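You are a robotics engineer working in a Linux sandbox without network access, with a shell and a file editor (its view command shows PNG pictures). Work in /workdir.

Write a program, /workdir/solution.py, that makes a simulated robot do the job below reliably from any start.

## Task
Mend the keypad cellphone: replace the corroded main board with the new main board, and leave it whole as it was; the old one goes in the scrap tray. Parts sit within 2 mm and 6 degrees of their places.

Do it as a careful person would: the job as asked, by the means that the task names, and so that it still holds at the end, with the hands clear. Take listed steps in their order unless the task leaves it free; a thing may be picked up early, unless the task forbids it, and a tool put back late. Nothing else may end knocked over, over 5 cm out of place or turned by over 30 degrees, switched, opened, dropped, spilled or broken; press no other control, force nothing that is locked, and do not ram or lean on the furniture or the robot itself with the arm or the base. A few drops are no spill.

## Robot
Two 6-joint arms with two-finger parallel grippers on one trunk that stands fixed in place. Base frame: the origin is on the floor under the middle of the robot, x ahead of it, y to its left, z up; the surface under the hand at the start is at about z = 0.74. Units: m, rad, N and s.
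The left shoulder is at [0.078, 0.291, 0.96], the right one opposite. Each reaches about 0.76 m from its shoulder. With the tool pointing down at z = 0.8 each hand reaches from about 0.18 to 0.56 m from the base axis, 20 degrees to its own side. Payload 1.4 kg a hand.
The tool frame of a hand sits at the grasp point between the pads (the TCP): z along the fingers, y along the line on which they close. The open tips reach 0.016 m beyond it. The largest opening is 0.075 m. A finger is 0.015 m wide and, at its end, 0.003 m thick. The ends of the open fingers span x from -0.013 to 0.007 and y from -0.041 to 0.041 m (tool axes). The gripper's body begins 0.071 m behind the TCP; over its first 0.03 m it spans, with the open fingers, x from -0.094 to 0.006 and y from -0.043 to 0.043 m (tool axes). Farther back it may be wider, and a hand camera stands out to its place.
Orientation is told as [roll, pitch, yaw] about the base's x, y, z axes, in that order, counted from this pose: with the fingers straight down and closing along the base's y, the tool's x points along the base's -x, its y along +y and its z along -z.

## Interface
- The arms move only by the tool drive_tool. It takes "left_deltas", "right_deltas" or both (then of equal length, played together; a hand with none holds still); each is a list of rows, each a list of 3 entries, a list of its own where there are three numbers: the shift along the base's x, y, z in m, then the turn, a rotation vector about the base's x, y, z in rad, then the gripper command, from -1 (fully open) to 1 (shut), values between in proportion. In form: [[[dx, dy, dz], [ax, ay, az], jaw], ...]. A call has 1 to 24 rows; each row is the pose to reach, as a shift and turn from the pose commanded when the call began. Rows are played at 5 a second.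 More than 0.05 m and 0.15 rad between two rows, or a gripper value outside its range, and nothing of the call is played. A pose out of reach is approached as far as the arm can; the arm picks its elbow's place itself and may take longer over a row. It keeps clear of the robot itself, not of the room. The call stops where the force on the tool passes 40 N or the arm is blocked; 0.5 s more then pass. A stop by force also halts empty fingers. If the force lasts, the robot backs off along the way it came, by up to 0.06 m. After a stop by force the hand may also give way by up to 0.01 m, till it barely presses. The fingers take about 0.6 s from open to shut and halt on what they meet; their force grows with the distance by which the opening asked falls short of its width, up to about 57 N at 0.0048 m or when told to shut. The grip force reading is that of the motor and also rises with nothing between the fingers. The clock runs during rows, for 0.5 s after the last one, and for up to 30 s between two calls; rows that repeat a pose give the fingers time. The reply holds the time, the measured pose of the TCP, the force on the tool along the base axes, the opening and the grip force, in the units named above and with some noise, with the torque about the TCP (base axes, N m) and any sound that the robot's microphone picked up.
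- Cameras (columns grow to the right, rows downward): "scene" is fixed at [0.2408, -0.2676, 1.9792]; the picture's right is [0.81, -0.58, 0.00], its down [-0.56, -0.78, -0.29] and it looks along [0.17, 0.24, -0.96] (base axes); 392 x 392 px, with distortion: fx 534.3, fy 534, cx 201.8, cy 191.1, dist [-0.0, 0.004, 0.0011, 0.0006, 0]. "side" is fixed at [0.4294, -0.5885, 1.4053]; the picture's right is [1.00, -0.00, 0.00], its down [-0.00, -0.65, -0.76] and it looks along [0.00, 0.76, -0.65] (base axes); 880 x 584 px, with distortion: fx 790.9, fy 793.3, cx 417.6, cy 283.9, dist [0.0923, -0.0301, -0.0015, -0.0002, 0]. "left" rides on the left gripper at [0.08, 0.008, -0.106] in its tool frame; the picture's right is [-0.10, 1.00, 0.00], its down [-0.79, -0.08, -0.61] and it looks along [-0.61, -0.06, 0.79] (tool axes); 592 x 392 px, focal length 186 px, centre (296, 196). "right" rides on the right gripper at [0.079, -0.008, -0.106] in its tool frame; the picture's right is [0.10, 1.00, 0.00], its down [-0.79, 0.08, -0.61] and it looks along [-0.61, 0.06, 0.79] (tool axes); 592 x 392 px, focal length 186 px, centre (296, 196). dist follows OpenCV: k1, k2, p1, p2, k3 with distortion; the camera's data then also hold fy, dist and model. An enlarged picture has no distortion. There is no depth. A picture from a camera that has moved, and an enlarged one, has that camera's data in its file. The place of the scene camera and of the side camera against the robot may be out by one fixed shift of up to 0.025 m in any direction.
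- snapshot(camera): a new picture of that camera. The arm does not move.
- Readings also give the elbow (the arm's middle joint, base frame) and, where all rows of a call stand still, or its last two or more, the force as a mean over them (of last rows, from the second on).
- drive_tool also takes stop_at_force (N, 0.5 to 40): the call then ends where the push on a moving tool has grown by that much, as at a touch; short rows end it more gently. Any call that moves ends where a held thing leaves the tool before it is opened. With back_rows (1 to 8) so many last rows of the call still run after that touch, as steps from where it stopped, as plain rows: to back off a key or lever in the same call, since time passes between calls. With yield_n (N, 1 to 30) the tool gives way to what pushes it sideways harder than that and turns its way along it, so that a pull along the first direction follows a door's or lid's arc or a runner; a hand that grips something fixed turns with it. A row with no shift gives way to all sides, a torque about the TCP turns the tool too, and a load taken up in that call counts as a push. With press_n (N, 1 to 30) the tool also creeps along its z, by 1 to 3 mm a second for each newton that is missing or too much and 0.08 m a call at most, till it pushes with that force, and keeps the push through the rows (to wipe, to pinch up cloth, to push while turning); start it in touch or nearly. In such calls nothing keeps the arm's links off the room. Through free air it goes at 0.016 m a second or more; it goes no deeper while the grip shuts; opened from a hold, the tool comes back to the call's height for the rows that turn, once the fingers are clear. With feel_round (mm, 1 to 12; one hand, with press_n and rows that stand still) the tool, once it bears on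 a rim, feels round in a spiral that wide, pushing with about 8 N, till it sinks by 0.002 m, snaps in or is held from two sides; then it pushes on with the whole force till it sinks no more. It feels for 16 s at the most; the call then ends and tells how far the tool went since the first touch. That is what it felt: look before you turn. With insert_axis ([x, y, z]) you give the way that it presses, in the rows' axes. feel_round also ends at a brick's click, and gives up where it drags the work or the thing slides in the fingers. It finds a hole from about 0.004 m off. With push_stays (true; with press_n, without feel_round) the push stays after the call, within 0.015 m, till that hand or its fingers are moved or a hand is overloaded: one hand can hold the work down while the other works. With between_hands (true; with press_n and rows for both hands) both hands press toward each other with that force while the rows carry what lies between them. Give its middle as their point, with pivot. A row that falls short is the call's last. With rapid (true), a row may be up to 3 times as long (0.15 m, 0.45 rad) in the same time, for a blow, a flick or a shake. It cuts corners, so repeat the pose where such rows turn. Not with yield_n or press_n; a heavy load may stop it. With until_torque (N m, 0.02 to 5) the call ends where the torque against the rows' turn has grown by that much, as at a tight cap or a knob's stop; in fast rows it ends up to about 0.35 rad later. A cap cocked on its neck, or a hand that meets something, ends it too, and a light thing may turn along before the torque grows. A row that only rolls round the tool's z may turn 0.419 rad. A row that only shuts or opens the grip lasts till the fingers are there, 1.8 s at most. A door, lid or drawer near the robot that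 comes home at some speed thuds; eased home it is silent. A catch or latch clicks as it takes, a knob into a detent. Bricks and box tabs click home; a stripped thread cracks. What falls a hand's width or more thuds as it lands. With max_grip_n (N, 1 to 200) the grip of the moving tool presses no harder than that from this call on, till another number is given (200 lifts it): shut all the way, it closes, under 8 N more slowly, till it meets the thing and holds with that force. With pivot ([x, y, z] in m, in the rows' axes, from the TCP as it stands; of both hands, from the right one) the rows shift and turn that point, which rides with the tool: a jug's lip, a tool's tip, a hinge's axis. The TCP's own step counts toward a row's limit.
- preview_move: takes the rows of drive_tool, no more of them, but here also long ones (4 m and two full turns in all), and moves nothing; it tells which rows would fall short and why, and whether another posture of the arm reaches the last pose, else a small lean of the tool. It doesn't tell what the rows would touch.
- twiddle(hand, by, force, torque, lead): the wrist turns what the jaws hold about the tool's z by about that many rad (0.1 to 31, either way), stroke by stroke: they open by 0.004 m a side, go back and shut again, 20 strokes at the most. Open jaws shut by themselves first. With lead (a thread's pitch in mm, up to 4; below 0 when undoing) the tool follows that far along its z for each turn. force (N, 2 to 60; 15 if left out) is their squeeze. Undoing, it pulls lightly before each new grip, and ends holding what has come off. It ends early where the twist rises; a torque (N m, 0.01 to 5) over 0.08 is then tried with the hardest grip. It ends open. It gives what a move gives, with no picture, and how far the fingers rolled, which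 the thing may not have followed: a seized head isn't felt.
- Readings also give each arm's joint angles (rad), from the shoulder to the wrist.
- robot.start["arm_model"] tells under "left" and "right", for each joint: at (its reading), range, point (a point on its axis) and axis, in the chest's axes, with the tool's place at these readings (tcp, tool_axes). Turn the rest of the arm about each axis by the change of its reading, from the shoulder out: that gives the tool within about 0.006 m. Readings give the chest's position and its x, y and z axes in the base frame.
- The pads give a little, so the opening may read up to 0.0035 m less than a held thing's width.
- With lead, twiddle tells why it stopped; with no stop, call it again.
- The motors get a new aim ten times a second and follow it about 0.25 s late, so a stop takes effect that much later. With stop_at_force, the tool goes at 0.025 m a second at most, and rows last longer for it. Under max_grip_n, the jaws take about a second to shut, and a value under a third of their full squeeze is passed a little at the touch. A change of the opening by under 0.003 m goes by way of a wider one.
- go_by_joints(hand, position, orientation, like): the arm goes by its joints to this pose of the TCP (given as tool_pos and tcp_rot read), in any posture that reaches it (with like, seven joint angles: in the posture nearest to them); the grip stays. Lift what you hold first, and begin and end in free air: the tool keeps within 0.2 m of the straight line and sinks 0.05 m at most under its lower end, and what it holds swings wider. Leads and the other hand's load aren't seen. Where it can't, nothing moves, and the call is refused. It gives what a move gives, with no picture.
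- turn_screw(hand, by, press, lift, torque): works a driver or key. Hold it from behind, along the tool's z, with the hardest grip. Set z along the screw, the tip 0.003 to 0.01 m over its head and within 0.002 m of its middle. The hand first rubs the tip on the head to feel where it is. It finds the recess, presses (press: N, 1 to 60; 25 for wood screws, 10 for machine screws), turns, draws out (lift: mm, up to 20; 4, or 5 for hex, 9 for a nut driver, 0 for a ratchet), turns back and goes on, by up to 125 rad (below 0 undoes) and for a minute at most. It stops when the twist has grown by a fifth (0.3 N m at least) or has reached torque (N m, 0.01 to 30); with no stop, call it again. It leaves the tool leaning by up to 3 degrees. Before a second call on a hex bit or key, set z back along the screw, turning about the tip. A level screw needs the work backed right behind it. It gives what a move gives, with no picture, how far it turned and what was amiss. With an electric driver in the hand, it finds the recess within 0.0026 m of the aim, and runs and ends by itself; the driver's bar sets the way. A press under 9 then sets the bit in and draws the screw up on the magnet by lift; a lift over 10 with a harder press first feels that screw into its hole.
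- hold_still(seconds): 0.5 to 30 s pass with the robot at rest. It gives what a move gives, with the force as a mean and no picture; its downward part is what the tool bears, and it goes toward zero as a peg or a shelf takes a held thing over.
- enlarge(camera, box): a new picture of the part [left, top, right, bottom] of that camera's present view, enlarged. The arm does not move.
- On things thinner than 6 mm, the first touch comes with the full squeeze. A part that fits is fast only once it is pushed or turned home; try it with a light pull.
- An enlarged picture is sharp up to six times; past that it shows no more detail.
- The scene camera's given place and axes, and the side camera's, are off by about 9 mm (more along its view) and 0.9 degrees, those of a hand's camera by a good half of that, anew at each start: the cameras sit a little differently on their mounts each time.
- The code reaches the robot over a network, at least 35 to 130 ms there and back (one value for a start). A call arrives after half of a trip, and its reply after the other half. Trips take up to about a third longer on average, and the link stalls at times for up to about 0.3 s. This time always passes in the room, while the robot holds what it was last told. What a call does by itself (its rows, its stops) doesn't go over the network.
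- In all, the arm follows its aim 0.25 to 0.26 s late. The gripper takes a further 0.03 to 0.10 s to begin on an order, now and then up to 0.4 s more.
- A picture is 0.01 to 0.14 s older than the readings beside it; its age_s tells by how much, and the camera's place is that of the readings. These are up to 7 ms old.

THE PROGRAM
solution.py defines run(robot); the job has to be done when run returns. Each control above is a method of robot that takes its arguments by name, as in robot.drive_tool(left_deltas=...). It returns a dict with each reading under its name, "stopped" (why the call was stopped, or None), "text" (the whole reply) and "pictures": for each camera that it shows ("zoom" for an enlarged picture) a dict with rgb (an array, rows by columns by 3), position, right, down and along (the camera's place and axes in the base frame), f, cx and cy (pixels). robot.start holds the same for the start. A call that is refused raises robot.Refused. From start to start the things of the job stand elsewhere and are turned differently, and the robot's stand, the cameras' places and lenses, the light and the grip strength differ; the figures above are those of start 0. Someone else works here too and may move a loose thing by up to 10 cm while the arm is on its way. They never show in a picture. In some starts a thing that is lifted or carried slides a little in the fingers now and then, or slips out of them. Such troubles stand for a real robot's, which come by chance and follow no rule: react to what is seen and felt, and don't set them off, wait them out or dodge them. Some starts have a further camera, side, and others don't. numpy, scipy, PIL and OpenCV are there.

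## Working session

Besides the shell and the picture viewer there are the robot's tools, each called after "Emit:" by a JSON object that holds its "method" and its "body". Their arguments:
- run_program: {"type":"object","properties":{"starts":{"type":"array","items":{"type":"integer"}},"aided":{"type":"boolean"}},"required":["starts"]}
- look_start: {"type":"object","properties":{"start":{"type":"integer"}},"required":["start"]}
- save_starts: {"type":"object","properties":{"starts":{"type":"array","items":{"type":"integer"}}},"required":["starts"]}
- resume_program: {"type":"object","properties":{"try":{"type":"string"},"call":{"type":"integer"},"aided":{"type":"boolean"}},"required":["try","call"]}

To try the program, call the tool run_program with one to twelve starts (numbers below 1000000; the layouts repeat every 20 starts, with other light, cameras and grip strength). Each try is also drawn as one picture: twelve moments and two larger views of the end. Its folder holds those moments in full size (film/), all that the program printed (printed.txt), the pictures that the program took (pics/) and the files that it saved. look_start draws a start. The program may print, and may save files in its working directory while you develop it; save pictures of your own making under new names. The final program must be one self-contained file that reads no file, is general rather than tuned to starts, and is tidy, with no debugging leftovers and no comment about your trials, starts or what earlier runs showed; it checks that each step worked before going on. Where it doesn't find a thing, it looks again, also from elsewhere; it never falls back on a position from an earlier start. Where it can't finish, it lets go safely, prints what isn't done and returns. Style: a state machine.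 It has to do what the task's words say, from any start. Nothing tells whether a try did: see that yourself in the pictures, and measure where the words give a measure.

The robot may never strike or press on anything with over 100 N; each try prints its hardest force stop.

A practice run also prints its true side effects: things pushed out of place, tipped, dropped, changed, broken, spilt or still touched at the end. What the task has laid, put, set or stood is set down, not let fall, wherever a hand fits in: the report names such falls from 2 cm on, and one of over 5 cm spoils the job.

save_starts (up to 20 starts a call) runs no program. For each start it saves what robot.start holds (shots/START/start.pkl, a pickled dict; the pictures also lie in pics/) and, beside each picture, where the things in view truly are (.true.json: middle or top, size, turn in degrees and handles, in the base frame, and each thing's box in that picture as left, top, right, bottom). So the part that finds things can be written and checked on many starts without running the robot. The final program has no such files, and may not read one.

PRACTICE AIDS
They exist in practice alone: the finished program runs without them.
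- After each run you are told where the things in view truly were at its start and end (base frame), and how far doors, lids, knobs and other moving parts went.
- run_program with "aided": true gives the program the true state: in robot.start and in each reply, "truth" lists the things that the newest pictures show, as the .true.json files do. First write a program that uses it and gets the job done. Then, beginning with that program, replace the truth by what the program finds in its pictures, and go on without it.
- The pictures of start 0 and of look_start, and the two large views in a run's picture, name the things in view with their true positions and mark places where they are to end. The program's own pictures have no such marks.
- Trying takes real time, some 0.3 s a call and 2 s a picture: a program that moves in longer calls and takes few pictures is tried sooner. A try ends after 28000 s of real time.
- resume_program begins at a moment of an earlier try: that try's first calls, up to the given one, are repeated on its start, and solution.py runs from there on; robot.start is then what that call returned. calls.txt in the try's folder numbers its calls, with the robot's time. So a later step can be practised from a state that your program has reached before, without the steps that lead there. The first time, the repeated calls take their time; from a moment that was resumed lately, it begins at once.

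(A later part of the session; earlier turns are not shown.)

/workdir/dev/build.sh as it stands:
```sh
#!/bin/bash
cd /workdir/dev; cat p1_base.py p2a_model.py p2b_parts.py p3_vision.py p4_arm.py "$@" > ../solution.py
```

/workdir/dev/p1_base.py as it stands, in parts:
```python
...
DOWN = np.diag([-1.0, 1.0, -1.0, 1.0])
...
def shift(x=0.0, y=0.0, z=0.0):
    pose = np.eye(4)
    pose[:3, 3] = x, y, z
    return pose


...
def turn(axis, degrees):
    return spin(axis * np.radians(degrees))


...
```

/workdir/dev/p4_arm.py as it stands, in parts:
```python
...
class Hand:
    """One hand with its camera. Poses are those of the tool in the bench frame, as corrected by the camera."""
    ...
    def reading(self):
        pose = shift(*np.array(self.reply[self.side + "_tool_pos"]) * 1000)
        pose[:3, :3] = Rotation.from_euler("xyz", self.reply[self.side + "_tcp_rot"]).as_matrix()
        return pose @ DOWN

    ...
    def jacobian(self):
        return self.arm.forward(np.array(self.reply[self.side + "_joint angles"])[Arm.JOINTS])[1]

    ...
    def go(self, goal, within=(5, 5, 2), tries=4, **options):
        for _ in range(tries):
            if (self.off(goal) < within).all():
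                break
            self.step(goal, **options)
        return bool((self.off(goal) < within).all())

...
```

```bash
cd /workdir/dev; cat p3_vision.py p4_arm.py e9.py; cat vt.py mont.py
```

```text
# ---------------------------------------------------------------- vision

class Picture:
    """A white-balanced picture and its projection; points are given in the camera's frame."""

    def __init__(self, shot, gains=None):
        rgb = np.asarray(shot["rgb"], np.float32)
        self.gains = self.balance(rgb) if gains is None else gains
        self.rgb = rgb * self.gains
        self.height, self.width = rgb.shape[:2]
        self.f = float(shot["f"])
        self.centre = np.array([shot["cx"], shot["cy"]], float) - 0.5
        self.pose = shift(*np.asarray(shot["position"]) * 1000)
        axes = np.column_stack([shot["right"], shot["down"], shot["along"]])
        self.pose[:3, :3] = Rotation.from_matrix(axes).as_matrix()

    @staticmethod
    def balance(rgb):
        pixels = rgb[::3, ::3].reshape(-1, 3)
        top = pixels.max(axis=1)
        grey = pixels[(top - pixels.min(axis=1) < 0.27 * top) & (top > 70) & (top < 250)]
        if len(grey) < 100:
            return np.ones(3, np.float32)
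        return (1 / np.median(grey / grey.mean(axis=1, keepdims=True), axis=0)).astype(np.float32)

    def project(self, points):
        return self.centre + self.f * points[..., :2] / np.maximum(points[..., 2:], 1.0)

    def rays(self, pixels):
        flat = (np.asarray(pixels, float) - self.centre) / self.f
        return np.concatenate([flat, np.ones(flat.shape[:-1] + (1,))], axis=-1)

    def holds(self, pixels, margin=3):
        return np.all((pixels > margin) & (pixels < np.array([self.width, self.height]) - 1 - margin), axis=-1)

    def sample(self, pixels, image=None):
        grid = pixels.reshape(pixels.shape[0], -1, 2).astype(np.float32)
        image = self.rgb if image is None else image
        values = cv2.remap(image, grid, None, cv2.INTER_LINEAR, borderMode=cv2.BORDER_REPLICATE)
        return values.reshape(pixels.shape[:-1] + image.shape[2:])


def behind(points, pose, boxes, margin):
    """Which points the boxes of a thing at this pose hide from the camera."""
    eye = inv(pose)[:3, 3]
    rays = moved(inv(pose), points) - eye
    rays[np.abs(rays) < 1e-9] = 1e-9
    hidden = np.zeros(len(points), bool)
    for low, high in boxes:
        pad = np.maximum(margin, (low - high) / 2 + 0.05)
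        a, b = (low - pad - eye) / rays, (high + pad - eye) / rays
        enter, leave = np.minimum(a, b).max(axis=1), np.maximum(a, b).min(axis=1)
        hidden |= (enter < leave) & (enter > 0) & (enter < 1 - 2.0 / np.linalg.norm(rays, axis=1))
    return hidden


def within(points, hull):
    """Which points the camera sees inside the convex hull of other points."""
    flat = points[:, :2] / points[:, 2:]
    ring = cv2.convexHull((hull[:, :2] / hull[:, 2:]).astype(np.float32))[:, 0]
    sides = np.roll(ring, -1, axis=0) - ring
    offsets = flat[:, None] - ring
    cross = sides[:, 0] * offsets[..., 1] - sides[:, 1] * offsets[..., 0]
    return (cross >= 0).all(axis=1) | (cross <= 0).all(axis=1)


class Screen:
    """What stands in the camera's way: convex hulls, and other things as (pose, model)."""

    def __init__(self, hulls=(), things=()):
        self.hulls, self.things = list(hulls), list(things)

    def hides(self, points):
        hidden = np.zeros(len(points), bool)
        for hull in self.hulls:
            hidden |= within(points, hull)
        for pose, model in self.things:
            hidden |= behind(points, pose, model.boxes, 1.0)
        return hidden


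def outline_of(model, pose, screen):
    """Edge points that show at this pose: their numbers, places, tangents and normals across the line of sight."""
    rotation = pose[:3, :3].T
    points, tangents = moved(pose, model.points), model.tangents @ rotation
    across = np.cross(tangents, points)
    across /= np.linalg.norm(across, axis=1, keepdims=True) + 1e-9
    away = np.sum(model.outward @ rotation * points, axis=1) / np.linalg.norm(points, axis=1)
    side = model.outward + model.kinds[:, None] * Z
    across *= np.sign(np.sum(across * (side @ rotation), axis=1))[:, None]
    points = points + across * model.bevels[:, None]
    shown = (points[:, 2] > 25) & (model.kinds * away > -0.02)
    shown &= ~behind(points, pose, model.boxes, -0.5) & ~screen.hides(points)
    return np.flatnonzero(shown), points[shown], tangents[shown], across[shown]


def directions(picture, points, tangents, across):
    """Pixels of edge points, with the edges' unit tangents and outward normals in the picture."""
    pixels = picture.project(points)
    along = picture.project(points + 0.1 * tangents) - pixels
    along /= np.linalg.norm(along, axis=1, keepdims=True) + 1e-9
    normal = along[:, ::-1] * [1, -1]
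    normal *= np.sign(np.sum(normal * (picture.project(points + 0.1 * across) - pixels), axis=1))[:, None]
    return pixels, along, normal


def find_edges(picture, pixels, along, normal, colours, reach):
    """Offsets along the normals of the three strongest steps of the right colour (NaN where there is none)."""
    offsets = np.arange(-np.ceil(reach) - 3, np.ceil(reach) + 3.1, 0.5)
    grid = (pixels[:, None, None] + offsets[:, None, None] * normal[:, None, None]
            + np.arange(-2, 3)[:, None] * along[:, None, None])
    profile = picture.sample(grid).mean(axis=2)
    value = cv2.GaussianBlur(np.einsum("nkc,nc->nk", profile, colours), (7, 1), 1.2)
    step = value[:, :-4] - value[:, 4:]
    strength = step / (cv2.blur(profile.mean(axis=2), (9, 1))[:, 2:-2] + 25)
    peak = (step[:, 1:-1] > step[:, :-2]) & (step[:, 1:-1] >= step[:, 2:])
    strength = np.where(peak, strength[:, 1:-1], 0)
    best = np.argsort(-strength, axis=1)[:, :3]
    row = np.arange(len(pixels))[:, None]
    before, at, after = step[row, best], step[row, best + 1], step[row, best + 2]
    found = offsets[best + 3] + 0.25 * (before - after) / np.minimum(before - 2 * at + after, -1e-6)
    strength = strength[row, best]
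    return np.where((strength > 0.05) & (strength > 0.4 * strength[:, :1]), found, np.nan)


class Fit:
    """A thing's pose in the camera's frame, the share of its visible edges that agree, and their number."""

    def __init__(self, pose, support=0.0, count=0):
        self.pose, self.support, self.count = pose, support, count


def measure(pictures, model, pose, screen, reach):
    """Lines of sight to the edges found near the model, each looked for in the sharpest picture that holds it."""
    index, points, tangents, across = outline_of(model, pose, screen)
    normals, scale = np.full((len(index), 3, 3), np.nan), np.zeros(len(index))
    for picture in sorted(pictures, key=lambda p: -p.f):
        pixels, along, normal = directions(picture, points, tangents, across)
        use = picture.holds(pixels, 5) & (scale == 0)
        if not use.any():
            continue
        scale[use] = picture.f / points[use, 2]
        pixels, along, normal = pixels[use], along[use], normal[use]
        offsets = find_edges(picture, pixels, along, normal, model.colours[index[use]],
                             max(1.5, reach * np.median(scale[use])))
        found = pixels[:, None] + offsets[..., None] * normal[:, None]
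        planes = np.cross(picture.rays(found), picture.rays(found + along[:, None]))
        planes /= np.linalg.norm(planes, axis=2, keepdims=True)
        normals[use] = planes * np.sign(np.einsum("nkc,nc->nk", planes, across[use]))[..., None]
    seen = scale > 0
    return index[seen], normals[seen], 0.1 + 0.3 / scale[seen]


def misses(model, pose, index, normals):
    """For each edge point, the nearest of its lines of sight and the distance from it in mm."""
    gaps = np.einsum("nkc,nc->nk", normals, moved(pose, model.points[index])) + model.bevels[index, None]
    gaps = np.nan_to_num(gaps, nan=1e3)
    row, nearest = np.arange(len(index)), np.abs(gaps).argmin(axis=1)
    return np.nan_to_num(normals[row, nearest]), gaps[row, nearest]


def refine(pictures, model, pose, screen, doubt, reaches=(3.0, 1.5, 0.8), prior=None):
    """Pull the model onto the edges, held toward the prior pose by its doubt (mm and degrees in its own axes)."""
    prior = pose if prior is None else prior
    stiffness = np.diag(1 / np.square(np.asarray(doubt, float)))
    for reach in reaches:
        index, normals, noise = measure(pictures, model, pose, screen, reach)
        if len(index) < 12:
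            return Fit(pose)
        for width in np.geomspace(1.3 * reach, 0.4 * reach, 6):
            normal, gap = misses(model, pose, index, normals)
            weight = np.clip(1 - (gap / np.maximum(width, 2.5 * noise)) ** 2, 0, 1) ** 2 / (3 * noise) ** 2
            local = normal @ pose[:3, :3]
            slope = np.c_[local, np.radians(np.cross(model.points[index], local))]
            pull = slope.T @ (weight * gap) + stiffness @ twist(inv(prior) @ pose)
            pose = pose @ untwist(-np.linalg.solve(slope.T * weight @ slope + stiffness, pull))
    agree = np.abs(misses(model, pose, index, normals)[1]) < 1.5 * noise
    return Fit(pose, float(agree.mean()), int(agree.sum()))


def search(picture, model, pose, screen, radius, angle, keep=4, grain=1.5):
    """Best places for the model among shifts and turns in its own plane, as (score, pose)."""
    level = np.median(model.points[:, 2])
    eye = inv(pose)[:3, 3]
    index = outline_of(model, pose, Screen())[0] if angle < 45 else np.flatnonzero(model.kinds >= 0)
    index = index[np.hypot(*model.points[index, :2].T) < norm(model.size)]
    index = index[::1 + len(index) // 260]
    if len(index) < 12 or eye[2] < model.size[2] + 3:
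        return []
    span, pad = int(radius / grain), int(0.75 * norm(model.size) / grain)
    ticks = np.arange(-span - pad, span + pad + 1) * grain
    fine = np.repeat(ticks, 2) + np.tile([-0.25, 0.25], len(ticks)) * grain
    ground = moved(pose, np.dstack([*np.meshgrid(fine, fine), np.full((len(fine),) * 2, level)]))
    blur = max(0.3, 0.2 * grain * picture.f / norm(eye))
    plan = picture.sample(picture.project(ground), cv2.GaussianBlur(picture.rgb, (0, 0), blur))
    plan = cv2.GaussianBlur(cv2.resize(plan, (len(ticks),) * 2, interpolation=cv2.INTER_AREA), (0, 0), 0.7)
    ground = ground[::2, ::2].reshape(-1, 3)
    free = picture.holds(picture.project(ground)) & (ground[:, 2] > 25)
    free[free] = ~screen.hides(ground[free])
    free = free.reshape(plan.shape[:2]).astype(np.float32)
    slopes = [slope / (plan.mean(axis=2, keepdims=True) + 25) for slope in np.gradient(plan, axis=(1, 0))]
    maps, scored = {}, []
    pitch = np.degrees(1.3 * grain / np.percentile(np.hypot(*model.points[index, :2].T), 80))
    for degrees in np.arange(-(angle // pitch), angle // pitch + 1) * pitch:
        points = moved(turn(Z, degrees), model.points[index])
        points = eye + (points - eye) * ((level - eye[2]) / (points[:, 2] - eye[2]))[:, None]
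        cells = np.rint(points[:, :2] / grain).astype(int) + pad
        outward = moved(turn(Z, degrees), model.outward[index])
        sectors = np.rint(np.arctan2(outward[:, 1], outward[:, 0]) * 8 / np.pi).astype(int) % 16
        total, count = np.zeros((2, 2 * span + 1, 2 * span + 1), np.float32)
        for (x, y), sector, colour in zip(cells, sectors, model.colours[index]):
            if 0 <= x <= 2 * pad and 0 <= y <= 2 * pad:
                key = (sector, *colour)
                if key not in maps:
                    drop = -(slopes[0] * np.cos(sector * np.pi / 8) + slopes[1] * np.sin(sector * np.pi / 8))
                    maps[key] = np.clip(drop @ colour / 0.08, -0.3, 1).astype(np.float32) * free
                window = np.s_[y:y + 2 * span + 1, x:x + 2 * span + 1]
                total += maps[key][window]
                count += free[window]
        score = total / (count + 0.25 * len(index))
        peaks = np.argwhere(score == cv2.dilate(score, np.ones((3, 3))))
        for y, x in peaks[np.argsort(-score[tuple(peaks.T)])[:keep]]:
            scored.append((float(score[y, x]), (np.array([x, y]) - span) * grain, degrees))
    best = []
    for score, offset, degrees in sorted(scored, key=lambda item: -item[0]):
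        if all(norm(offset - other) > 2.5 * grain or abs(degrees - turned) > 3.5 * pitch for _, other, turned in best):
            best.append((score, offset, degrees))
        if len(best) == keep:
            break
    return [(score, pose @ shift(*offset) @ turn(Z, degrees)) for score, offset, degrees in best]


def locate(pictures, model, pose, screen, doubt, radius, angle, lifts=(0,), grain=1.5, keep=4):
    """Search round the pose, at several heights along the line of sight, and refine the best places."""
    eye = inv(pose)[:3, 3]
    found = []
    for lift in lifts:
        found += search(pictures[0], model, pose @ shift(*eye * lift / norm(eye)), screen, radius, angle, keep, grain)
    fits = [refine(pictures, model, start, screen, doubt, (2 * grain, 1.5 * grain, 1.5, 0.8))
            for _, start in sorted(found, key=lambda item: -item[0])[:keep]]
    return max(fits, key=lambda fit: fit.support * fit.count ** 0.5, default=Fit(pose))


# ---------------------------------------------------------------- arms

class Trouble(Exception):
    """A step did not work."""


class Arm:
    """Kinematics of one arm in the base frame."""
    JOINTS = [0, 1, 3, 4, 5, 6]

    def __init__(self, start, side):
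        model = start["arm_model"][side]
        chest = shift(*np.array(start["chest position"]) * 1000)
        chest[:3, :3] = np.array(start["chest axes"]).T
        self.rest = np.array(model["at"])[self.JOINTS]
        self.low, self.high = np.array(model["range"])[self.JOINTS].T
        self.points = moved(chest, np.array(model["point"])[self.JOINTS] * 1000)
        self.axes = np.array(model["axis"])[self.JOINTS] @ chest[:3, :3].T
        self.axes /= np.linalg.norm(self.axes, axis=1, keepdims=True)
        tool = shift(*np.array(model["tcp"]) * 1000)
        tool[:3, :3] = Rotation.from_matrix(np.array(model["tool_axes"]).T).as_matrix()
        self.tool = chest @ tool

    def forward(self, angles):
        """The tool's pose and its Jacobian."""
        chain, points, axes = np.eye(4), [], []
        for point, axis, angle in zip(self.points, self.axes, angles - self.rest):
            points.append(moved(chain, point))
            axes.append(chain[:3, :3] @ axis)
            chain = chain @ shift(*point) @ spin(axis * angle) @ shift(*-point)
        pose = chain @ self.tool
        return pose, np.c_[np.cross(axes, pose[:3, 3] - np.array(points)), axes].T

    def room(self, pose):
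        """How far in rad the joints stay from their ends and the elbow from straight; below 0 if out of reach."""
        angles, scale = self.rest.copy(), np.r_[1, 1, 1, 300, 300, 300]
        for _ in range(40):
            now, jacobian = self.forward(angles)
            error = gap(now, pose) * scale
            if norm(error) < 0.5:
                return float(min(*(angles - self.low), *(self.high - angles), (angles[2] - 0.4) / 3))
            jacobian = jacobian * scale[:, None]
            step = np.linalg.solve(jacobian.T @ jacobian + 100 * np.eye(6), jacobian.T @ error)
            angles = np.clip(angles + step / max(1, norm(step) / 0.4), self.low, self.high)
            angles[2] = max(angles[2], 0.3)
        return -1.0


def gap(now, goal):
    """Shift and rotation vector (rad) from one pose to another, along the axes that both are given in."""
    return np.r_[goal[:3, 3] - now[:3, 3], rotvec(goal @ inv(now))]


class Hand:
    """One hand with its camera. Poses are those of the tool in the bench frame, as corrected by the camera."""
    SLACK = np.array([0.003, 0.007, 0.006, 0.006, 0.0035, 0.0035])
    FINGER = np.array([[8, -1.5, 18], [8, 5, 18], [-7, -1.5, 17], [-18, -1.5, 2], [8, 10, -11], [-50, -1.5, -50],
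                       [15, -1.5, -60], [15, 32, -60]])
    BODY = np.array([[x, y, z] for x in (10, -95) for y in (-75, 75) for z in (-58, -105)])

    def __init__(self, robot, side):
        self.robot, self.side, self.reply = robot, side, robot.start
        self.arm = Arm(robot.start, side)
        self.first = Picture(robot.start["pictures"][side])
        self.mount = inv(self.reading()) @ self.first.pose
        self.calibrated = False
        self.bench, self.offset, self.lean = np.eye(4), np.zeros(3), np.eye(4)
        self.lag, self.jaw, self.sounds = np.zeros(6), -1.0, ""

    def reading(self):
        pose = shift(*np.array(self.reply[self.side + "_tool_pos"]) * 1000)
        pose[:3, :3] = Rotation.from_euler("xyz", self.reply[self.side + "_tcp_rot"]).as_matrix()
        return pose @ DOWN

    @property
    def opening(self):
        return self.reply[self.side + "_grip_width"] * 1000

    @property
    def pose(self):
        read = inv(self.bench) @ self.reading()
        pose = self.lean @ read
        pose[:3, 3] = read[:3, 3] + self.offset
        return pose

    @property
    def eye(self):
        return self.pose @ self.mount

    def as_read(self, pose):
        """What the readings will say when the tool is at this pose."""
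        read = inv(self.lean) @ pose
        read[:3, 3] = pose[:3, 3] - self.offset
        return self.bench @ read

    def correct(self, eye):
        """Take this as the camera's true pose."""
        pose, read = eye @ inv(self.mount), inv(self.bench) @ self.reading()
        self.offset = pose[:3, 3] - read[:3, 3]
        self.lean = spin(rotvec(pose @ inv(read)))

    def room(self, pose):
        return self.arm.room(self.as_read(pose))

    def jacobian(self):
        return self.arm.forward(np.array(self.reply[self.side + "_joint angles"])[Arm.JOINTS])[1]

    def drive(self, change, stride=25.0, hold=0, **options):
        """Move the commanded pose by a shift and turn in base axes; tells whether the move ran to its end."""
        count = int(max(1, np.ceil(norm(change[:3]) / stride), np.ceil(norm(change[3:]) / 0.1)))
        calls = int(np.ceil(count / (24 - hold)))
        count = int(np.ceil(count / calls))
        rows = [[(change[:3] * part / 1000).tolist(), (change[3:] * part).tolist(), self.jaw]
                for part in np.arange(1, count + 1) / (count * calls)]
        before = self.reading()
        for _ in range(calls):
            self.reply = self.robot.drive_tool(**{self.side + "_deltas": rows + rows[-1:] * hold}, **options)
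            self.sounds += " ".join(line for line in self.reply["text"].splitlines() if line.startswith("heard"))
            if self.reply["stopped"]:
                self.lag = np.zeros(6)
                return False
        self.lag += change - gap(before, self.reading())
        return True

    def step(self, goal, **options):
        """One move toward a pose, with the lead that the joints' friction needs."""
        error, jacobian = gap(self.reading(), self.as_read(goal)), self.jacobian()
        needed, lag = (np.linalg.lstsq(jacobian, vector, rcond=None)[0] for vector in (error, self.lag))
        self.lag = jacobian @ np.clip(lag, -self.SLACK, self.SLACK)
        lead = KAPPA * self.SLACK * np.clip(needed / 0.003, -1, 1) if norm(error[:3]) < 40 else np.zeros(6)
        return self.drive(error + jacobian @ lead - self.lag, **options)

    def off(self, goal):
        """Distance from a pose across the bench, in height and in degrees."""
        error = gap(self.pose, goal)
        return np.array([norm(error[:2]), abs(error[2]), np.degrees(norm(error[3:]))])

    def go(self, goal, within=(5, 5, 2), tries=4, **options):
        for _ in range(tries):
            if (self.off(goal) < within).all():
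                break
            self.step(goal, **options)
        return bool((self.off(goal) < within).all())

    def push(self, depth, stride=2.0, **options):
        """Move the commanded pose straight down; the soft arm then presses on what stops it."""
        return self.drive(np.r_[-depth * self.bench[:3, 2], 0, 0, 0], stride, **options)

    def set_jaw(self, opening, **options):
        self.jaw = float(np.clip(1 - opening / 37.5, -1, 1))
        self.drive(np.zeros(6), **options)

    def fingers(self):
        """Convex hulls of the gripper in the camera's frame."""
        hulls = [(self.FINGER + [0, self.opening / 2, 0]) * [1, side, 1] for side in (1, -1)] + [self.BODY]
        return [moved(inv(self.mount), hull) for hull in hulls]

    def snapshot(self):
        return Picture(self.robot.snapshot(camera=self.side)["pictures"][self.side], self.first.gains)

    def close_up(self, points):
        """An enlarged picture that holds these points of the bench frame."""
        return enlarged(self.robot, self.side, self.first, moved(inv(self.eye), points))

    def calibrate(self):
        """Find where the camera really sits, from the open fingertips in its picture."""
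        self.set_jaw(75)
        model, guess = finger_model(self.opening, PAR), inv(self.mount)
        tips = [[x, y, z] for x in (-20, 15) for y in (-58, 58) for z in (-20, 30)]
        picture = enlarged(self.robot, self.side, self.first, moved(guess, tips))
        fit = find_fingers(picture, model, guess)
        if fit.support > 0.75 and fit.count > 70:
            self.mount, self.calibrated = inv(fit.pose), True
        return self.calibrated


def find_fingers(picture, model, guess):
    """Try the fingers' outline at all likely places of the camera and refine the best."""
    smooth = cv2.GaussianBlur(picture.rgb.mean(axis=2), (0, 0), 4)
    slopes = np.dstack(np.gradient(smooth, axis=(1, 0))) / (smooth[..., None] + 25)
    _, points, tangents, across = outline_of(model, guess, Screen())
    normal = directions(picture, points, tangents, across)[2]
    side, depth = np.arange(-14, 14.1, 1.0), np.arange(-27, 27.1, 3.0)
    shifts = np.stack(np.meshgrid(side, side, depth), axis=-1).reshape(-1, 3)
    match = np.sum(picture.sample(picture.project(points + shifts[:, None]), slopes) * normal, axis=2)
    best = shifts[np.argsort(-np.clip(match, -0.01, 0.03).sum(axis=1))[:4]]
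    fits = [refine([picture], model, shift(*offset) @ guess, Screen(), (9, 9, 9, 0.2, 0.2, 0.2), (2, 1, 0.6))
            for offset in best]
    return max(fits, key=lambda fit: fit.count)


def enlarged(robot, camera, wide, points):
    """The part of a camera's view that holds these points of its own frame."""
    size = np.array([wide.width, wide.height])
    pixels = np.clip(wide.project(points), 0, size)
    half = size * np.clip(np.max(np.ptp(pixels, axis=0) / size), 1 / 6, 1) / 2
    middle = np.clip((pixels.min(axis=0) + pixels.max(axis=0)) / 2, half, size - half)
    box = [int(edge) for edge in np.r_[middle - half, middle + half]]
    return Picture(robot.enlarge(camera=camera, box=box)["pictures"]["zoom"], wide.gains)

KAPPA = 0.7
np.set_printoptions(precision=2,suppress=True,linewidth=200)
def run(robot):
    global KAPPA
    t={x['name']:x for x in robot.start['truth']}['front shell']['centre']
    L,R=Hand(robot,'left'),Hand(robot,'right')
    R.go(shift(270,-300,990)@DOWN,tries=1)
    for h in (L,R): h.bench=shift(t[0]*1000,t[1]*1000,748)@turn(Z,-45)
    base=shift(0,18,75)@turn(Z,90)@DOWN
    L.go(base)
    for h in (L,R):
        m=h.mount; print(h.side,h.calibrate(),h.mount[:3,3]-m[:3,3])
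    L.snapshot()
    rng=np.random.default_rng(0)
    for KAPPA in (0.0,0.5,0.9):
        for k in range(5):
            g=shift(*rng.uniform(-2.5,2.5,2),-2*k)@base@turn(Z,rng.uniform(-1,1))
            s=''
            for i in range(5):
                L.step(g); o=L.off(g); s+=f'{o[0]:.1f}/{gap(g,L.pose)[2]:+.1f}/{o[2]:.1f}  '
            print(KAPPA,s)
import json,glob,os,sys
for f in ['p1_base','p2a_model','p2b_parts','p3_vision','p4_arm']: exec(open(f'/workdir/dev/{f}.py').read())
np.set_printoptions(precision=2,suppress=True,linewidth=200)
def shot(f):
    p=json.load(open(f+'.json')); p['rgb']=cv2.imread(f+'.png')[:,:,::-1].copy(); return p
def rd(run): return glob.glob(f'/workdir/runs/{run:03d}_*' if isinstance(run,int) else f'/workdir/runs/{run}')[0]
def rp(run,n): return glob.glob(rd(run)+f'/pics/{n:03d}_*.png')[0][:-4]
def pic(run,n,g=None): return Picture(shot(rp(run,n)),g)
def draw(p,items,screen=None,k=2):
    im=cv2.resize(np.clip(p.rgb,0,255).astype(np.uint8)[:,:,::-1],None,fx=k,fy=k,interpolation=cv2.INTER_CUBIC).copy()
    for model,pose in items:
        sc=screen or Screen()
        sc=Screen(sc.hulls,[t for t in sc.things if t[1] is not model])
        idx,pts,t,a=outline_of(model,pose,sc)
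        i2,nr,noise=measure([p],model,pose,sc,0.8)
        ok=set(i2[np.abs(misses(model,pose,i2,nr)[1])<1.5*noise]) if len(i2) else set()
        for i,q in zip(idx,p.project(pts)):
            if abs(q).max()<5000: cv2.circle(im,tuple(int(v) for v in np.round(((q+.5)*k-.5)*16)),20,(0,255,0) if i in ok else (255,0,255),-1,cv2.LINE_AA,4)
    return im
def rect(p,pose,z,x0,x1,y0,y1,k=6,grid=10):
    xs,ys=np.meshgrid(np.arange(x0,x1,1/k),np.arange(y1,y0,-1/k))
    px=p.project(moved(pose,np.stack([xs,ys,0*xs+z],-1)))
    im=np.clip(p.sample(px),0,255).astype(np.uint8)[:,:,::-1].copy()
    ov=im.copy()
    for x in range(int(np.ceil(x0/grid)*grid),int(x1),grid):
        cv2.line(ov,(int((x-x0)*k),0),(int((x-x0)*k),im.shape[0]),(0,255,255),1); cv2.putText(im,str(x),(int((x-x0)*k)+2,12),0,.4,(0,255,255));cv2.putText(ov,str(x),(int((x-x0)*k)+2,12),0,.4,(0,255,255))
    for y in range(int(np.ceil(y0/grid)*grid),int(y1),grid):
        cv2.line(ov,(0,int((y1-y)*k)),(im.shape[1],int((y1-y)*k)),(0,255,255),1); cv2.putText(im,str(y),(2,int((y1-y)*k)-2),0,.4,(0,255,255));cv2.putText(ov,str(y),(2,int((y1-y)*k)-2),0,.4,(0,255,255))
    return cv2.addWeighted(im,.65,ov,.35,0)
def save(ims,cols=None,f='/workdir/pics/m.png'):
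    cols=cols or len(ims); h=max(i.shape[0] for i in ims); w=max(i.shape[1] for i in ims)
    M=np.zeros((h*((len(ims)+cols-1)//cols),w*cols,3),np.uint8)
    for n,i in enumerate(ims): M[n//cols*h:n//cols*h+i.shape[0],n%cols*w:n%cols*w+i.shape[1]]=i
    cv2.imwrite(f,M)
def H(x,y): return shift(x,y,748)@turn(Z,-45)
import sys,glob,os
from PIL import Image,ImageDraw
# usage: mont.py run cols names...
run=sys.argv[1]
if run=='last': d=sorted(glob.glob('/workdir/runs/*'))[-1]
else: d=glob.glob(f'/workdir/runs/{int(run):03d}_*')[0]
cols=int(sys.argv[2]); fs=[]
allf=sorted(glob.glob(d+'/pics/*.png'))
for n in sys.argv[3:]:
    if n=='all': fs+=[f for f in allf if '/000_' not in f]
    elif '-' in n and n[0].isdigit():
        a,b=map(int,n.split('-')); fs+=[f for f in allf if a<=int(os.path.basename(f)[:3])<=b]
    elif n.isdigit(): fs+=glob.glob(d+f'/pics/{int(n):03d}_*.png')
    else: fs+=sorted(glob.glob(d+'/'+n))
w,h=int(os.environ.get('W',592)),int(os.environ.get('H',392))
rows=(len(fs)+cols-1)//cols
M=Image.new('RGB',(cols*w,rows*h))
for i,f in enumerate(fs):
    im=Image.open(f).convert('RGB'); s=min(w/im.width,h/im.height); im=im.resize((int(im.width*s),int(im.height*s)),Image.LANCZOS)
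    ImageDraw.Draw(im).text((3,3),os.path.basename(f),fill=(255,255,0))
    M.paste(im,((i%cols)*w,(i//cols)*h))
M.save('/workdir/pics/m.png'); print(M.size)
```

Emit:
{"method": "run_program", "body": {"starts": [12], "aided": true}}

```text
start 12: the program ran to its end; ended at 67 s after 82 calls; force stops 0; side effects: none; picture: runs/012_start12/film.png
truly, at the start (base frame, m): new main board middle [0.598, -0.015, 0.76], turned -45.0 degrees; front shell middle [0.503, 0.08, 0.771], turned -45.0 degrees; orange back cover middle [0.503, 0.08, 0.78], turned -45.0 degrees; scrap top [0.683, -0.1, 0.752], turned -45.0 degrees; phone holder middle [0.503, 0.08, 0.758], turned -45.0 degrees; repair board middle [0.489, 0.066, 0.748], turned -45.0 degrees; repair leaflet middle [0.671, 0.249, 0.873], turned -42.0 degrees; scrap tray middle [0.683, -0.1, 0.76], turned -45.0 degrees
truly, at the end (base frame, m): new main board middle [0.598, -0.015, 0.76], turned -45.0 degrees; front shell middle [0.503, 0.08, 0.771], turned -45.0 degrees; orange back cover middle [0.503, 0.08, 0.78], turned -45.0 degrees; scrap top [0.683, -0.1, 0.752], turned -45.0 degrees; phone holder middle [0.503, 0.08, 0.758], turned -45.0 degrees; repair board middle [0.489, 0.066, 0.748], turned -45.0 degrees; repair leaflet middle [0.671, 0.249, 0.873], turned -42.0 degrees; scrap tray middle [0.683, -0.1, 0.76], turned -45.0 degrees
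left True [-2.69 -4.56  9.17]
right True [-2.95 -5.39  7.01]
0.0 1.9/-4.0/0.6  2.0/-3.8/0.6  2.0/-3.8/0.6  2.0/+1.9/0.3  2.2/-3.5/0.6  
0.0 1.5/-2.7/0.7  3.8/-5.4/0.8  4.0/+5.7/1.0  2.6/-4.6/0.6  1.7/+0.4/0.2  
0.0 2.6/-3.6/0.6  2.2/-2.7/0.3  0.6/-1.2/0.2  0.6/-1.2/0.2  1.5/-3.8/0.4  
0.0 2.4/+2.2/0.4  4.0/-5.7/0.9  3.4/+1.1/0.7  0.4/-3.0/0.2  2.4/+3.0/0.7  
0.0 1.4/-2.9/0.8  1.4/-1.4/0.7  2.5/+3.0/0.4  2.1/-1.2/0.4  1.4/+0.6/0.2  
0.5 2.2/-2.7/0.7  2.7/+1.9/0.4  0.4/-1.8/0.2  0.2/+2.8/0.2  1.3/+3.4/0.4  
0.5 3.2/-5.1/1.0  1.4/-1.0/0.2  1.0/-1.2/0.1  2.0/+0.5/0.4  1.4/-1.1/0.3  
0.5 3.4/+3.2/1.0  2.1/+5.2/0.7  1.2/+2.0/0.3  0.6/+0.2/0.2  1.7/+1.4/0.1  
0.5 0.6/+3.4/0.3  0.9/+0.4/0.2  1.0/+0.5/0.2  1.0/+0.5/0.2  2.3/+1.9/0.5  
0.5 0.9/-0.2/0.4  3.1/-6.6/1.1  1.2/+1.9/0.3  0.7/-1.4/0.2  2.5/+4.3/0.6  
0.9 0.4/-0.3/0.1  1.2/-0.8/0.2  2.3/+2.7/0.2  0.9/-1.9/0.3  1.4/+4.2/0.6  
0.9 1.2/+3.9/0.3  1.5/+4.6/0.5  4.2/-8.4/0.9  4.3/+5.8/1.1  0.8/+0.3/0.2  
0.9 2.7/+2.1/0.7  0.3/-0.4/0.2  2.2/-1.4/0.2  2.7/-3.9/0.7  1.3/+3.5/0.3  
0.9 2.9/-4.0/0.7  3.1/-2.8/0.7  2.4/+3.1/0.7  1.4/+0.0/0.4  1.2/-0.6/0.1  
0.9 1.4/+2.0/0.3  2.3/-2.4/0.7  0.8/-1.9/0.2  1.4/+0.3/0.3  2.4/+0.1/0.5
```

```bash
cd /workdir/runs/012_start12; ls; head -c 2500 calls.txt; cat ../../dev/lib0.py
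```

```text
calls.txt
film
film.png
pics
printed.txt
solution.py
1 2.1 s drive_tool
2 4.6 s drive_tool
3 5.5 s drive_tool
4 5.5 s enlarge
5 6.9 s drive_tool
6 7.0 s enlarge
7 7.5 s snapshot
8 8.3 s drive_tool
9 9.1 s drive_tool
10 9.9 s drive_tool
11 10.6 s drive_tool
12 11.4 s drive_tool
13 12.1 s drive_tool
14 12.9 s drive_tool
15 13.7 s drive_tool
16 14.4 s drive_tool
17 15.2 s drive_tool
18 16.3 s drive_tool
19 17.2 s drive_tool
20 18.0 s drive_tool
21 18.8 s drive_tool
22 19.5 s drive_tool
23 20.3 s drive_tool
24 21.1 s drive_tool
25 22.0 s drive_tool
26 22.8 s drive_tool
27 23.5 s drive_tool
28 24.3 s drive_tool
29 25.1 s drive_tool
30 25.9 s drive_tool
31 26.8 s drive_tool
32 27.5 s drive_tool
33 28.3 s drive_tool
34 29.1 s drive_tool
35 30.3 s drive_tool
36 31.1 s drive_tool
37 31.9 s drive_tool
38 32.6 s drive_tool
39 33.4 s drive_tool
40 34.2 s drive_tool
41 34.9 s drive_tool
42 35.7 s drive_tool
43 36.4 s drive_tool
44 37.2 s drive_tool
45 38.0 s drive_tool
46 38.7 s drive_tool
47 39.5 s drive_tool
48 40.3 s drive_tool
49 41.0 s drive_tool
50 41.8 s drive_tool
51 42.5 s drive_tool
52 43.3 s drive_tool
53 44.1 s drive_tool
54 44.9 s drive_tool
55 45.6 s drive_tool
56 46.4 s drive_tool
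57 47.2 s drive_tool
58 48.0 s drive_tool
59 48.8 s drive_tool
60 49.7 s drive_tool
61 50.5 s drive_tool
62 51.3 s drive_tool
63 52.0 s drive_tool
64 52.8 s drive_tool
65 53.5 s drive_tool
66 54.3 s drive_tool
67 55.3 s drive_tool
68 56.1 s drive_tool
69 56.9 s drive_tool
70 57.7 s drive_tool
71 58.4 s drive_tool
72 59.2 s drive_tool
73 60.0 s drive_tool
74 60.7 s drive_tool
75 61.5 s drive_tool
76 62.2 s drive_tool
77 63.0 s drive_tool
78 63.8 s drive_tool
79 64.5 s drive_tool
80 65.4 s drive_tool
81 66.2 s drive_tool
82 66.9 s drive_tool
import numpy as np, cv2, time, pickle, json
from scipy.spatial.transform import Rotation as Rot
def rv(v): return Rot.from_rotvec(v).as_matrix()
def lg(R): return Rot.from_matrix(R).as_rotvec()
DOWN=np.diag([-1.,1,-1])
np.set_printoptions(precision=4,suppress=True,linewidth=200)
def ori(yaw,pitch=0,roll=0):
    return rv([0,0,np.radians(yaw)])@rv([np.radians(roll),0,0])@rv([0,-np.radians(pitch),0])@DOWN
U=np.array([.70711,-.70711,0]);V=np.array([.70711,.70711,0]);Z=np.array([0,0,1.])
class Bot:
    def __init__(s,robot):
        s.r=robot; s.last=robot.start; s.jaw={h:1-2*min(1,robot.start[h+'_grip_width']/0.075) for h in('left','right')}; s.n=0; s.truth={}
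        s.take(robot.start)
    def take(s,r):
        for t in r.get('truth',[]) or []:
            if isinstance(t,dict): s.truth[t['name']]=t
        if 'left_tool_pos' in r: s.last=r
        return r
    def pose(s,h):
        return np.array(s.last[h+'_tool_pos']),Rot.from_euler('xyz',s.last[h+'_tcp_rot']).as_matrix()@DOWN
    def show(s,h,tag=''):
        l=s.last
        print(f"{tag} t={l['time_s']} p={np.array(l[h+'_tool_pos'])} r={np.degrees(l[h+'_tcp_rot']).round(2)} F={l[h+'_contact_force']} M={l[h+'_moment']} w={l[h+'_grip_width']} gf={l[h+'_finger_force']} stop={(l['stopped'] or '')[:60]}", [x for x in l['text'].split('\n') if not x.startswith(('left_','right_','time_s','chest')) and 'allow a turn' not in x and 'stopped in' not in x])
    def delta(s,h,dp,dr=(0,0,0),jaw=None,step=0.03,astep=0.12,hold=0,**kw):
        dp=np.array(dp,float);dr=np.array(dr,float)
        if jaw is not None: s.jaw[h]=jaw
        n=int(max(1,np.ceil(np.linalg.norm(dp)/step),np.ceil(np.linalg.norm(dr)/astep)))
        k=int(np.ceil(n/(24-hold))); n=int(np.ceil(n/k))
        for _ in range(k):
            rows=[[(dp/k*(i+1)/n).tolist(),(dr/k*(i+1)/n).tolist(),s.jaw[h]] for i in range(n)]
            rows+=[rows[-1]]*hold
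            r=s.take(s.r.drive_tool(**{h+'_deltas':rows},**kw))
            if r['stopped']: break
        return r
    def goto(s,h,p,R=None,it=1,**kw):
        for i in range(it):
            p0,R0=s.pose(h)
            r=s.delta(h,np.array(p)-p0,lg(R@R0.T) if R is not None else (0,0,0),**kw)
        return r
    def width(s,h,w,n=3,**kw):
        return s.delta(h,[0,0,0],jaw=1-2*w/0.075,hold=n-1,**kw)
    def snap(s,c): return s.take(s.r.snapshot(camera=c))['pictures'][c]
    def zoom(s,c,box): return s.take(s.r.enlarge(camera=c,box=[int(b) for b in box]))['pictures']['zoom']
    def zoom_at(s,pic,c,P,half):
        d=np.array(P)-pic['position']; z=d@pic['along']
        x=pic['cx']+pic['f']*(d@pic['right'])/z; y=pic['cy']+pic['f']*(d@pic['down'])/z
        H,W=pic['rgb'].shape[:2]; hx=pic['f']*half/z; hy=hx*H/W
        return s.zoom(c,[max(0,x-hx),max(0,y-hy),min(W,x+hx),min(H,y+hy)])
    def settle(s,h,p,R,tol=0.0007,n=6,**kw):
        for i in range(n):
            p0,R0=s.pose(h); e=np.array(p)-p0; a=lg(R@R0.T)
            if np.linalg.norm(e)<tol and np.linalg.norm(a)<0.012: break
            s.delta(h,e*(1 if i==0 else 0.8),a*(1 if i==0 else 0.5),**kw)
    def tr(s,*names):
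        print('  truth',{k:(v.get('centre'),v['yaw'],v.get('tilt')) for k,v in s.truth.items() if any(n in k for n in names)})
```

```bash
cd /workdir/dev; cat > e10.py <<'E'

KAPPA = 0.0
import pickle
np.set_printoptions(precision=2,suppress=True,linewidth=200)
def run(robot):
    t={x['name']:x for x in robot.start['truth']}['front shell']['centre']
    L,R=Hand(robot,'left'),Hand(robot,'right')
    R.go(shift(270,-300,990)@DOWN,tries=1)
    for h in (L,R): h.bench=shift(t[0]*1000,t[1]*1000,748)@turn(Z,-45)
    base=shift(0,18,85)@turn(Z,90)@DOWN
    L.go(base)
    log=[]
    def rows(tag,ds,**kw):
        r=robot.drive_tool(left_deltas=[[(d[:3]/1000).tolist(),d[3:].tolist(),-1] for d in ds],**kw); L.reply=r
        log.append((tag,ds[-1],L.reading(),np.array(r['left_joint angles']),L.jacobian(),r['left_contact_force'],r['time_s']))
    rows('0',[np.zeros(6)])
    J=L.jacobian()
    ez=np.r_[0,0,1,0,0,0.]
    for i in range(12): rows('zd',[-1.5*ez])
    for i in range(12): rows('zu',[1.5*ez])
    rows('w',[np.zeros(6)]*10)
    s=np.array([1,1,1,1,1,1.])*0.002
    for i in range(12): rows('qp',[J@s])
    for i in range(14): rows('qm',[-J@s])
    rng=np.random.default_rng(0)
    for k in range(8):
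        d=np.r_[rng.uniform(-3,3,3),0,0,0]
        A=J@np.array([.012,.02,.02,.02,.012,.012])
        ds=[d+A*(-1)**(i//2)*(1-(i//2)/10) for i in range(20)]+[d]
        rows('dith',ds)
    pickle.dump(log,open('log.pkl','wb'))
E
./build.sh e10.py
```

```text
(no output)
```

Emit:
{"method": "run_program", "body": {"starts": [12], "aided": true}}

```text
start 12: the program ran to its end; ended at 86 s after 62 calls; force stops 0; side effects: none; picture: runs/013_start12/film.png
truly, at the start (base frame, m): new main board middle [0.598, -0.015, 0.76], turned -45.0 degrees; front shell middle [0.503, 0.08, 0.771], turned -45.0 degrees; orange back cover middle [0.503, 0.08, 0.78], turned -45.0 degrees; scrap top [0.683, -0.1, 0.752], turned -45.0 degrees; phone holder middle [0.503, 0.08, 0.758], turned -45.0 degrees; repair board middle [0.489, 0.066, 0.748], turned -45.0 degrees; repair leaflet middle [0.671, 0.249, 0.873], turned -42.0 degrees; scrap tray middle [0.683, -0.1, 0.76], turned -45.0 degrees
truly, at the end (base frame, m): new main board middle [0.598, -0.015, 0.76], turned -45.0 degrees; front shell middle [0.503, 0.08, 0.771], turned -45.0 degrees; orange back cover middle [0.503, 0.08, 0.78], turned -45.0 degrees; scrap top [0.683, -0.1, 0.752], turned -45.0 degrees; phone holder middle [0.503, 0.08, 0.758], turned -45.0 degrees; repair board middle [0.489, 0.066, 0.748], turned -45.0 degrees; repair leaflet middle [0.671, 0.249, 0.873], turned -42.0 degrees; scrap tray middle [0.683, -0.1, 0.76], turned -45.0 degrees
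```

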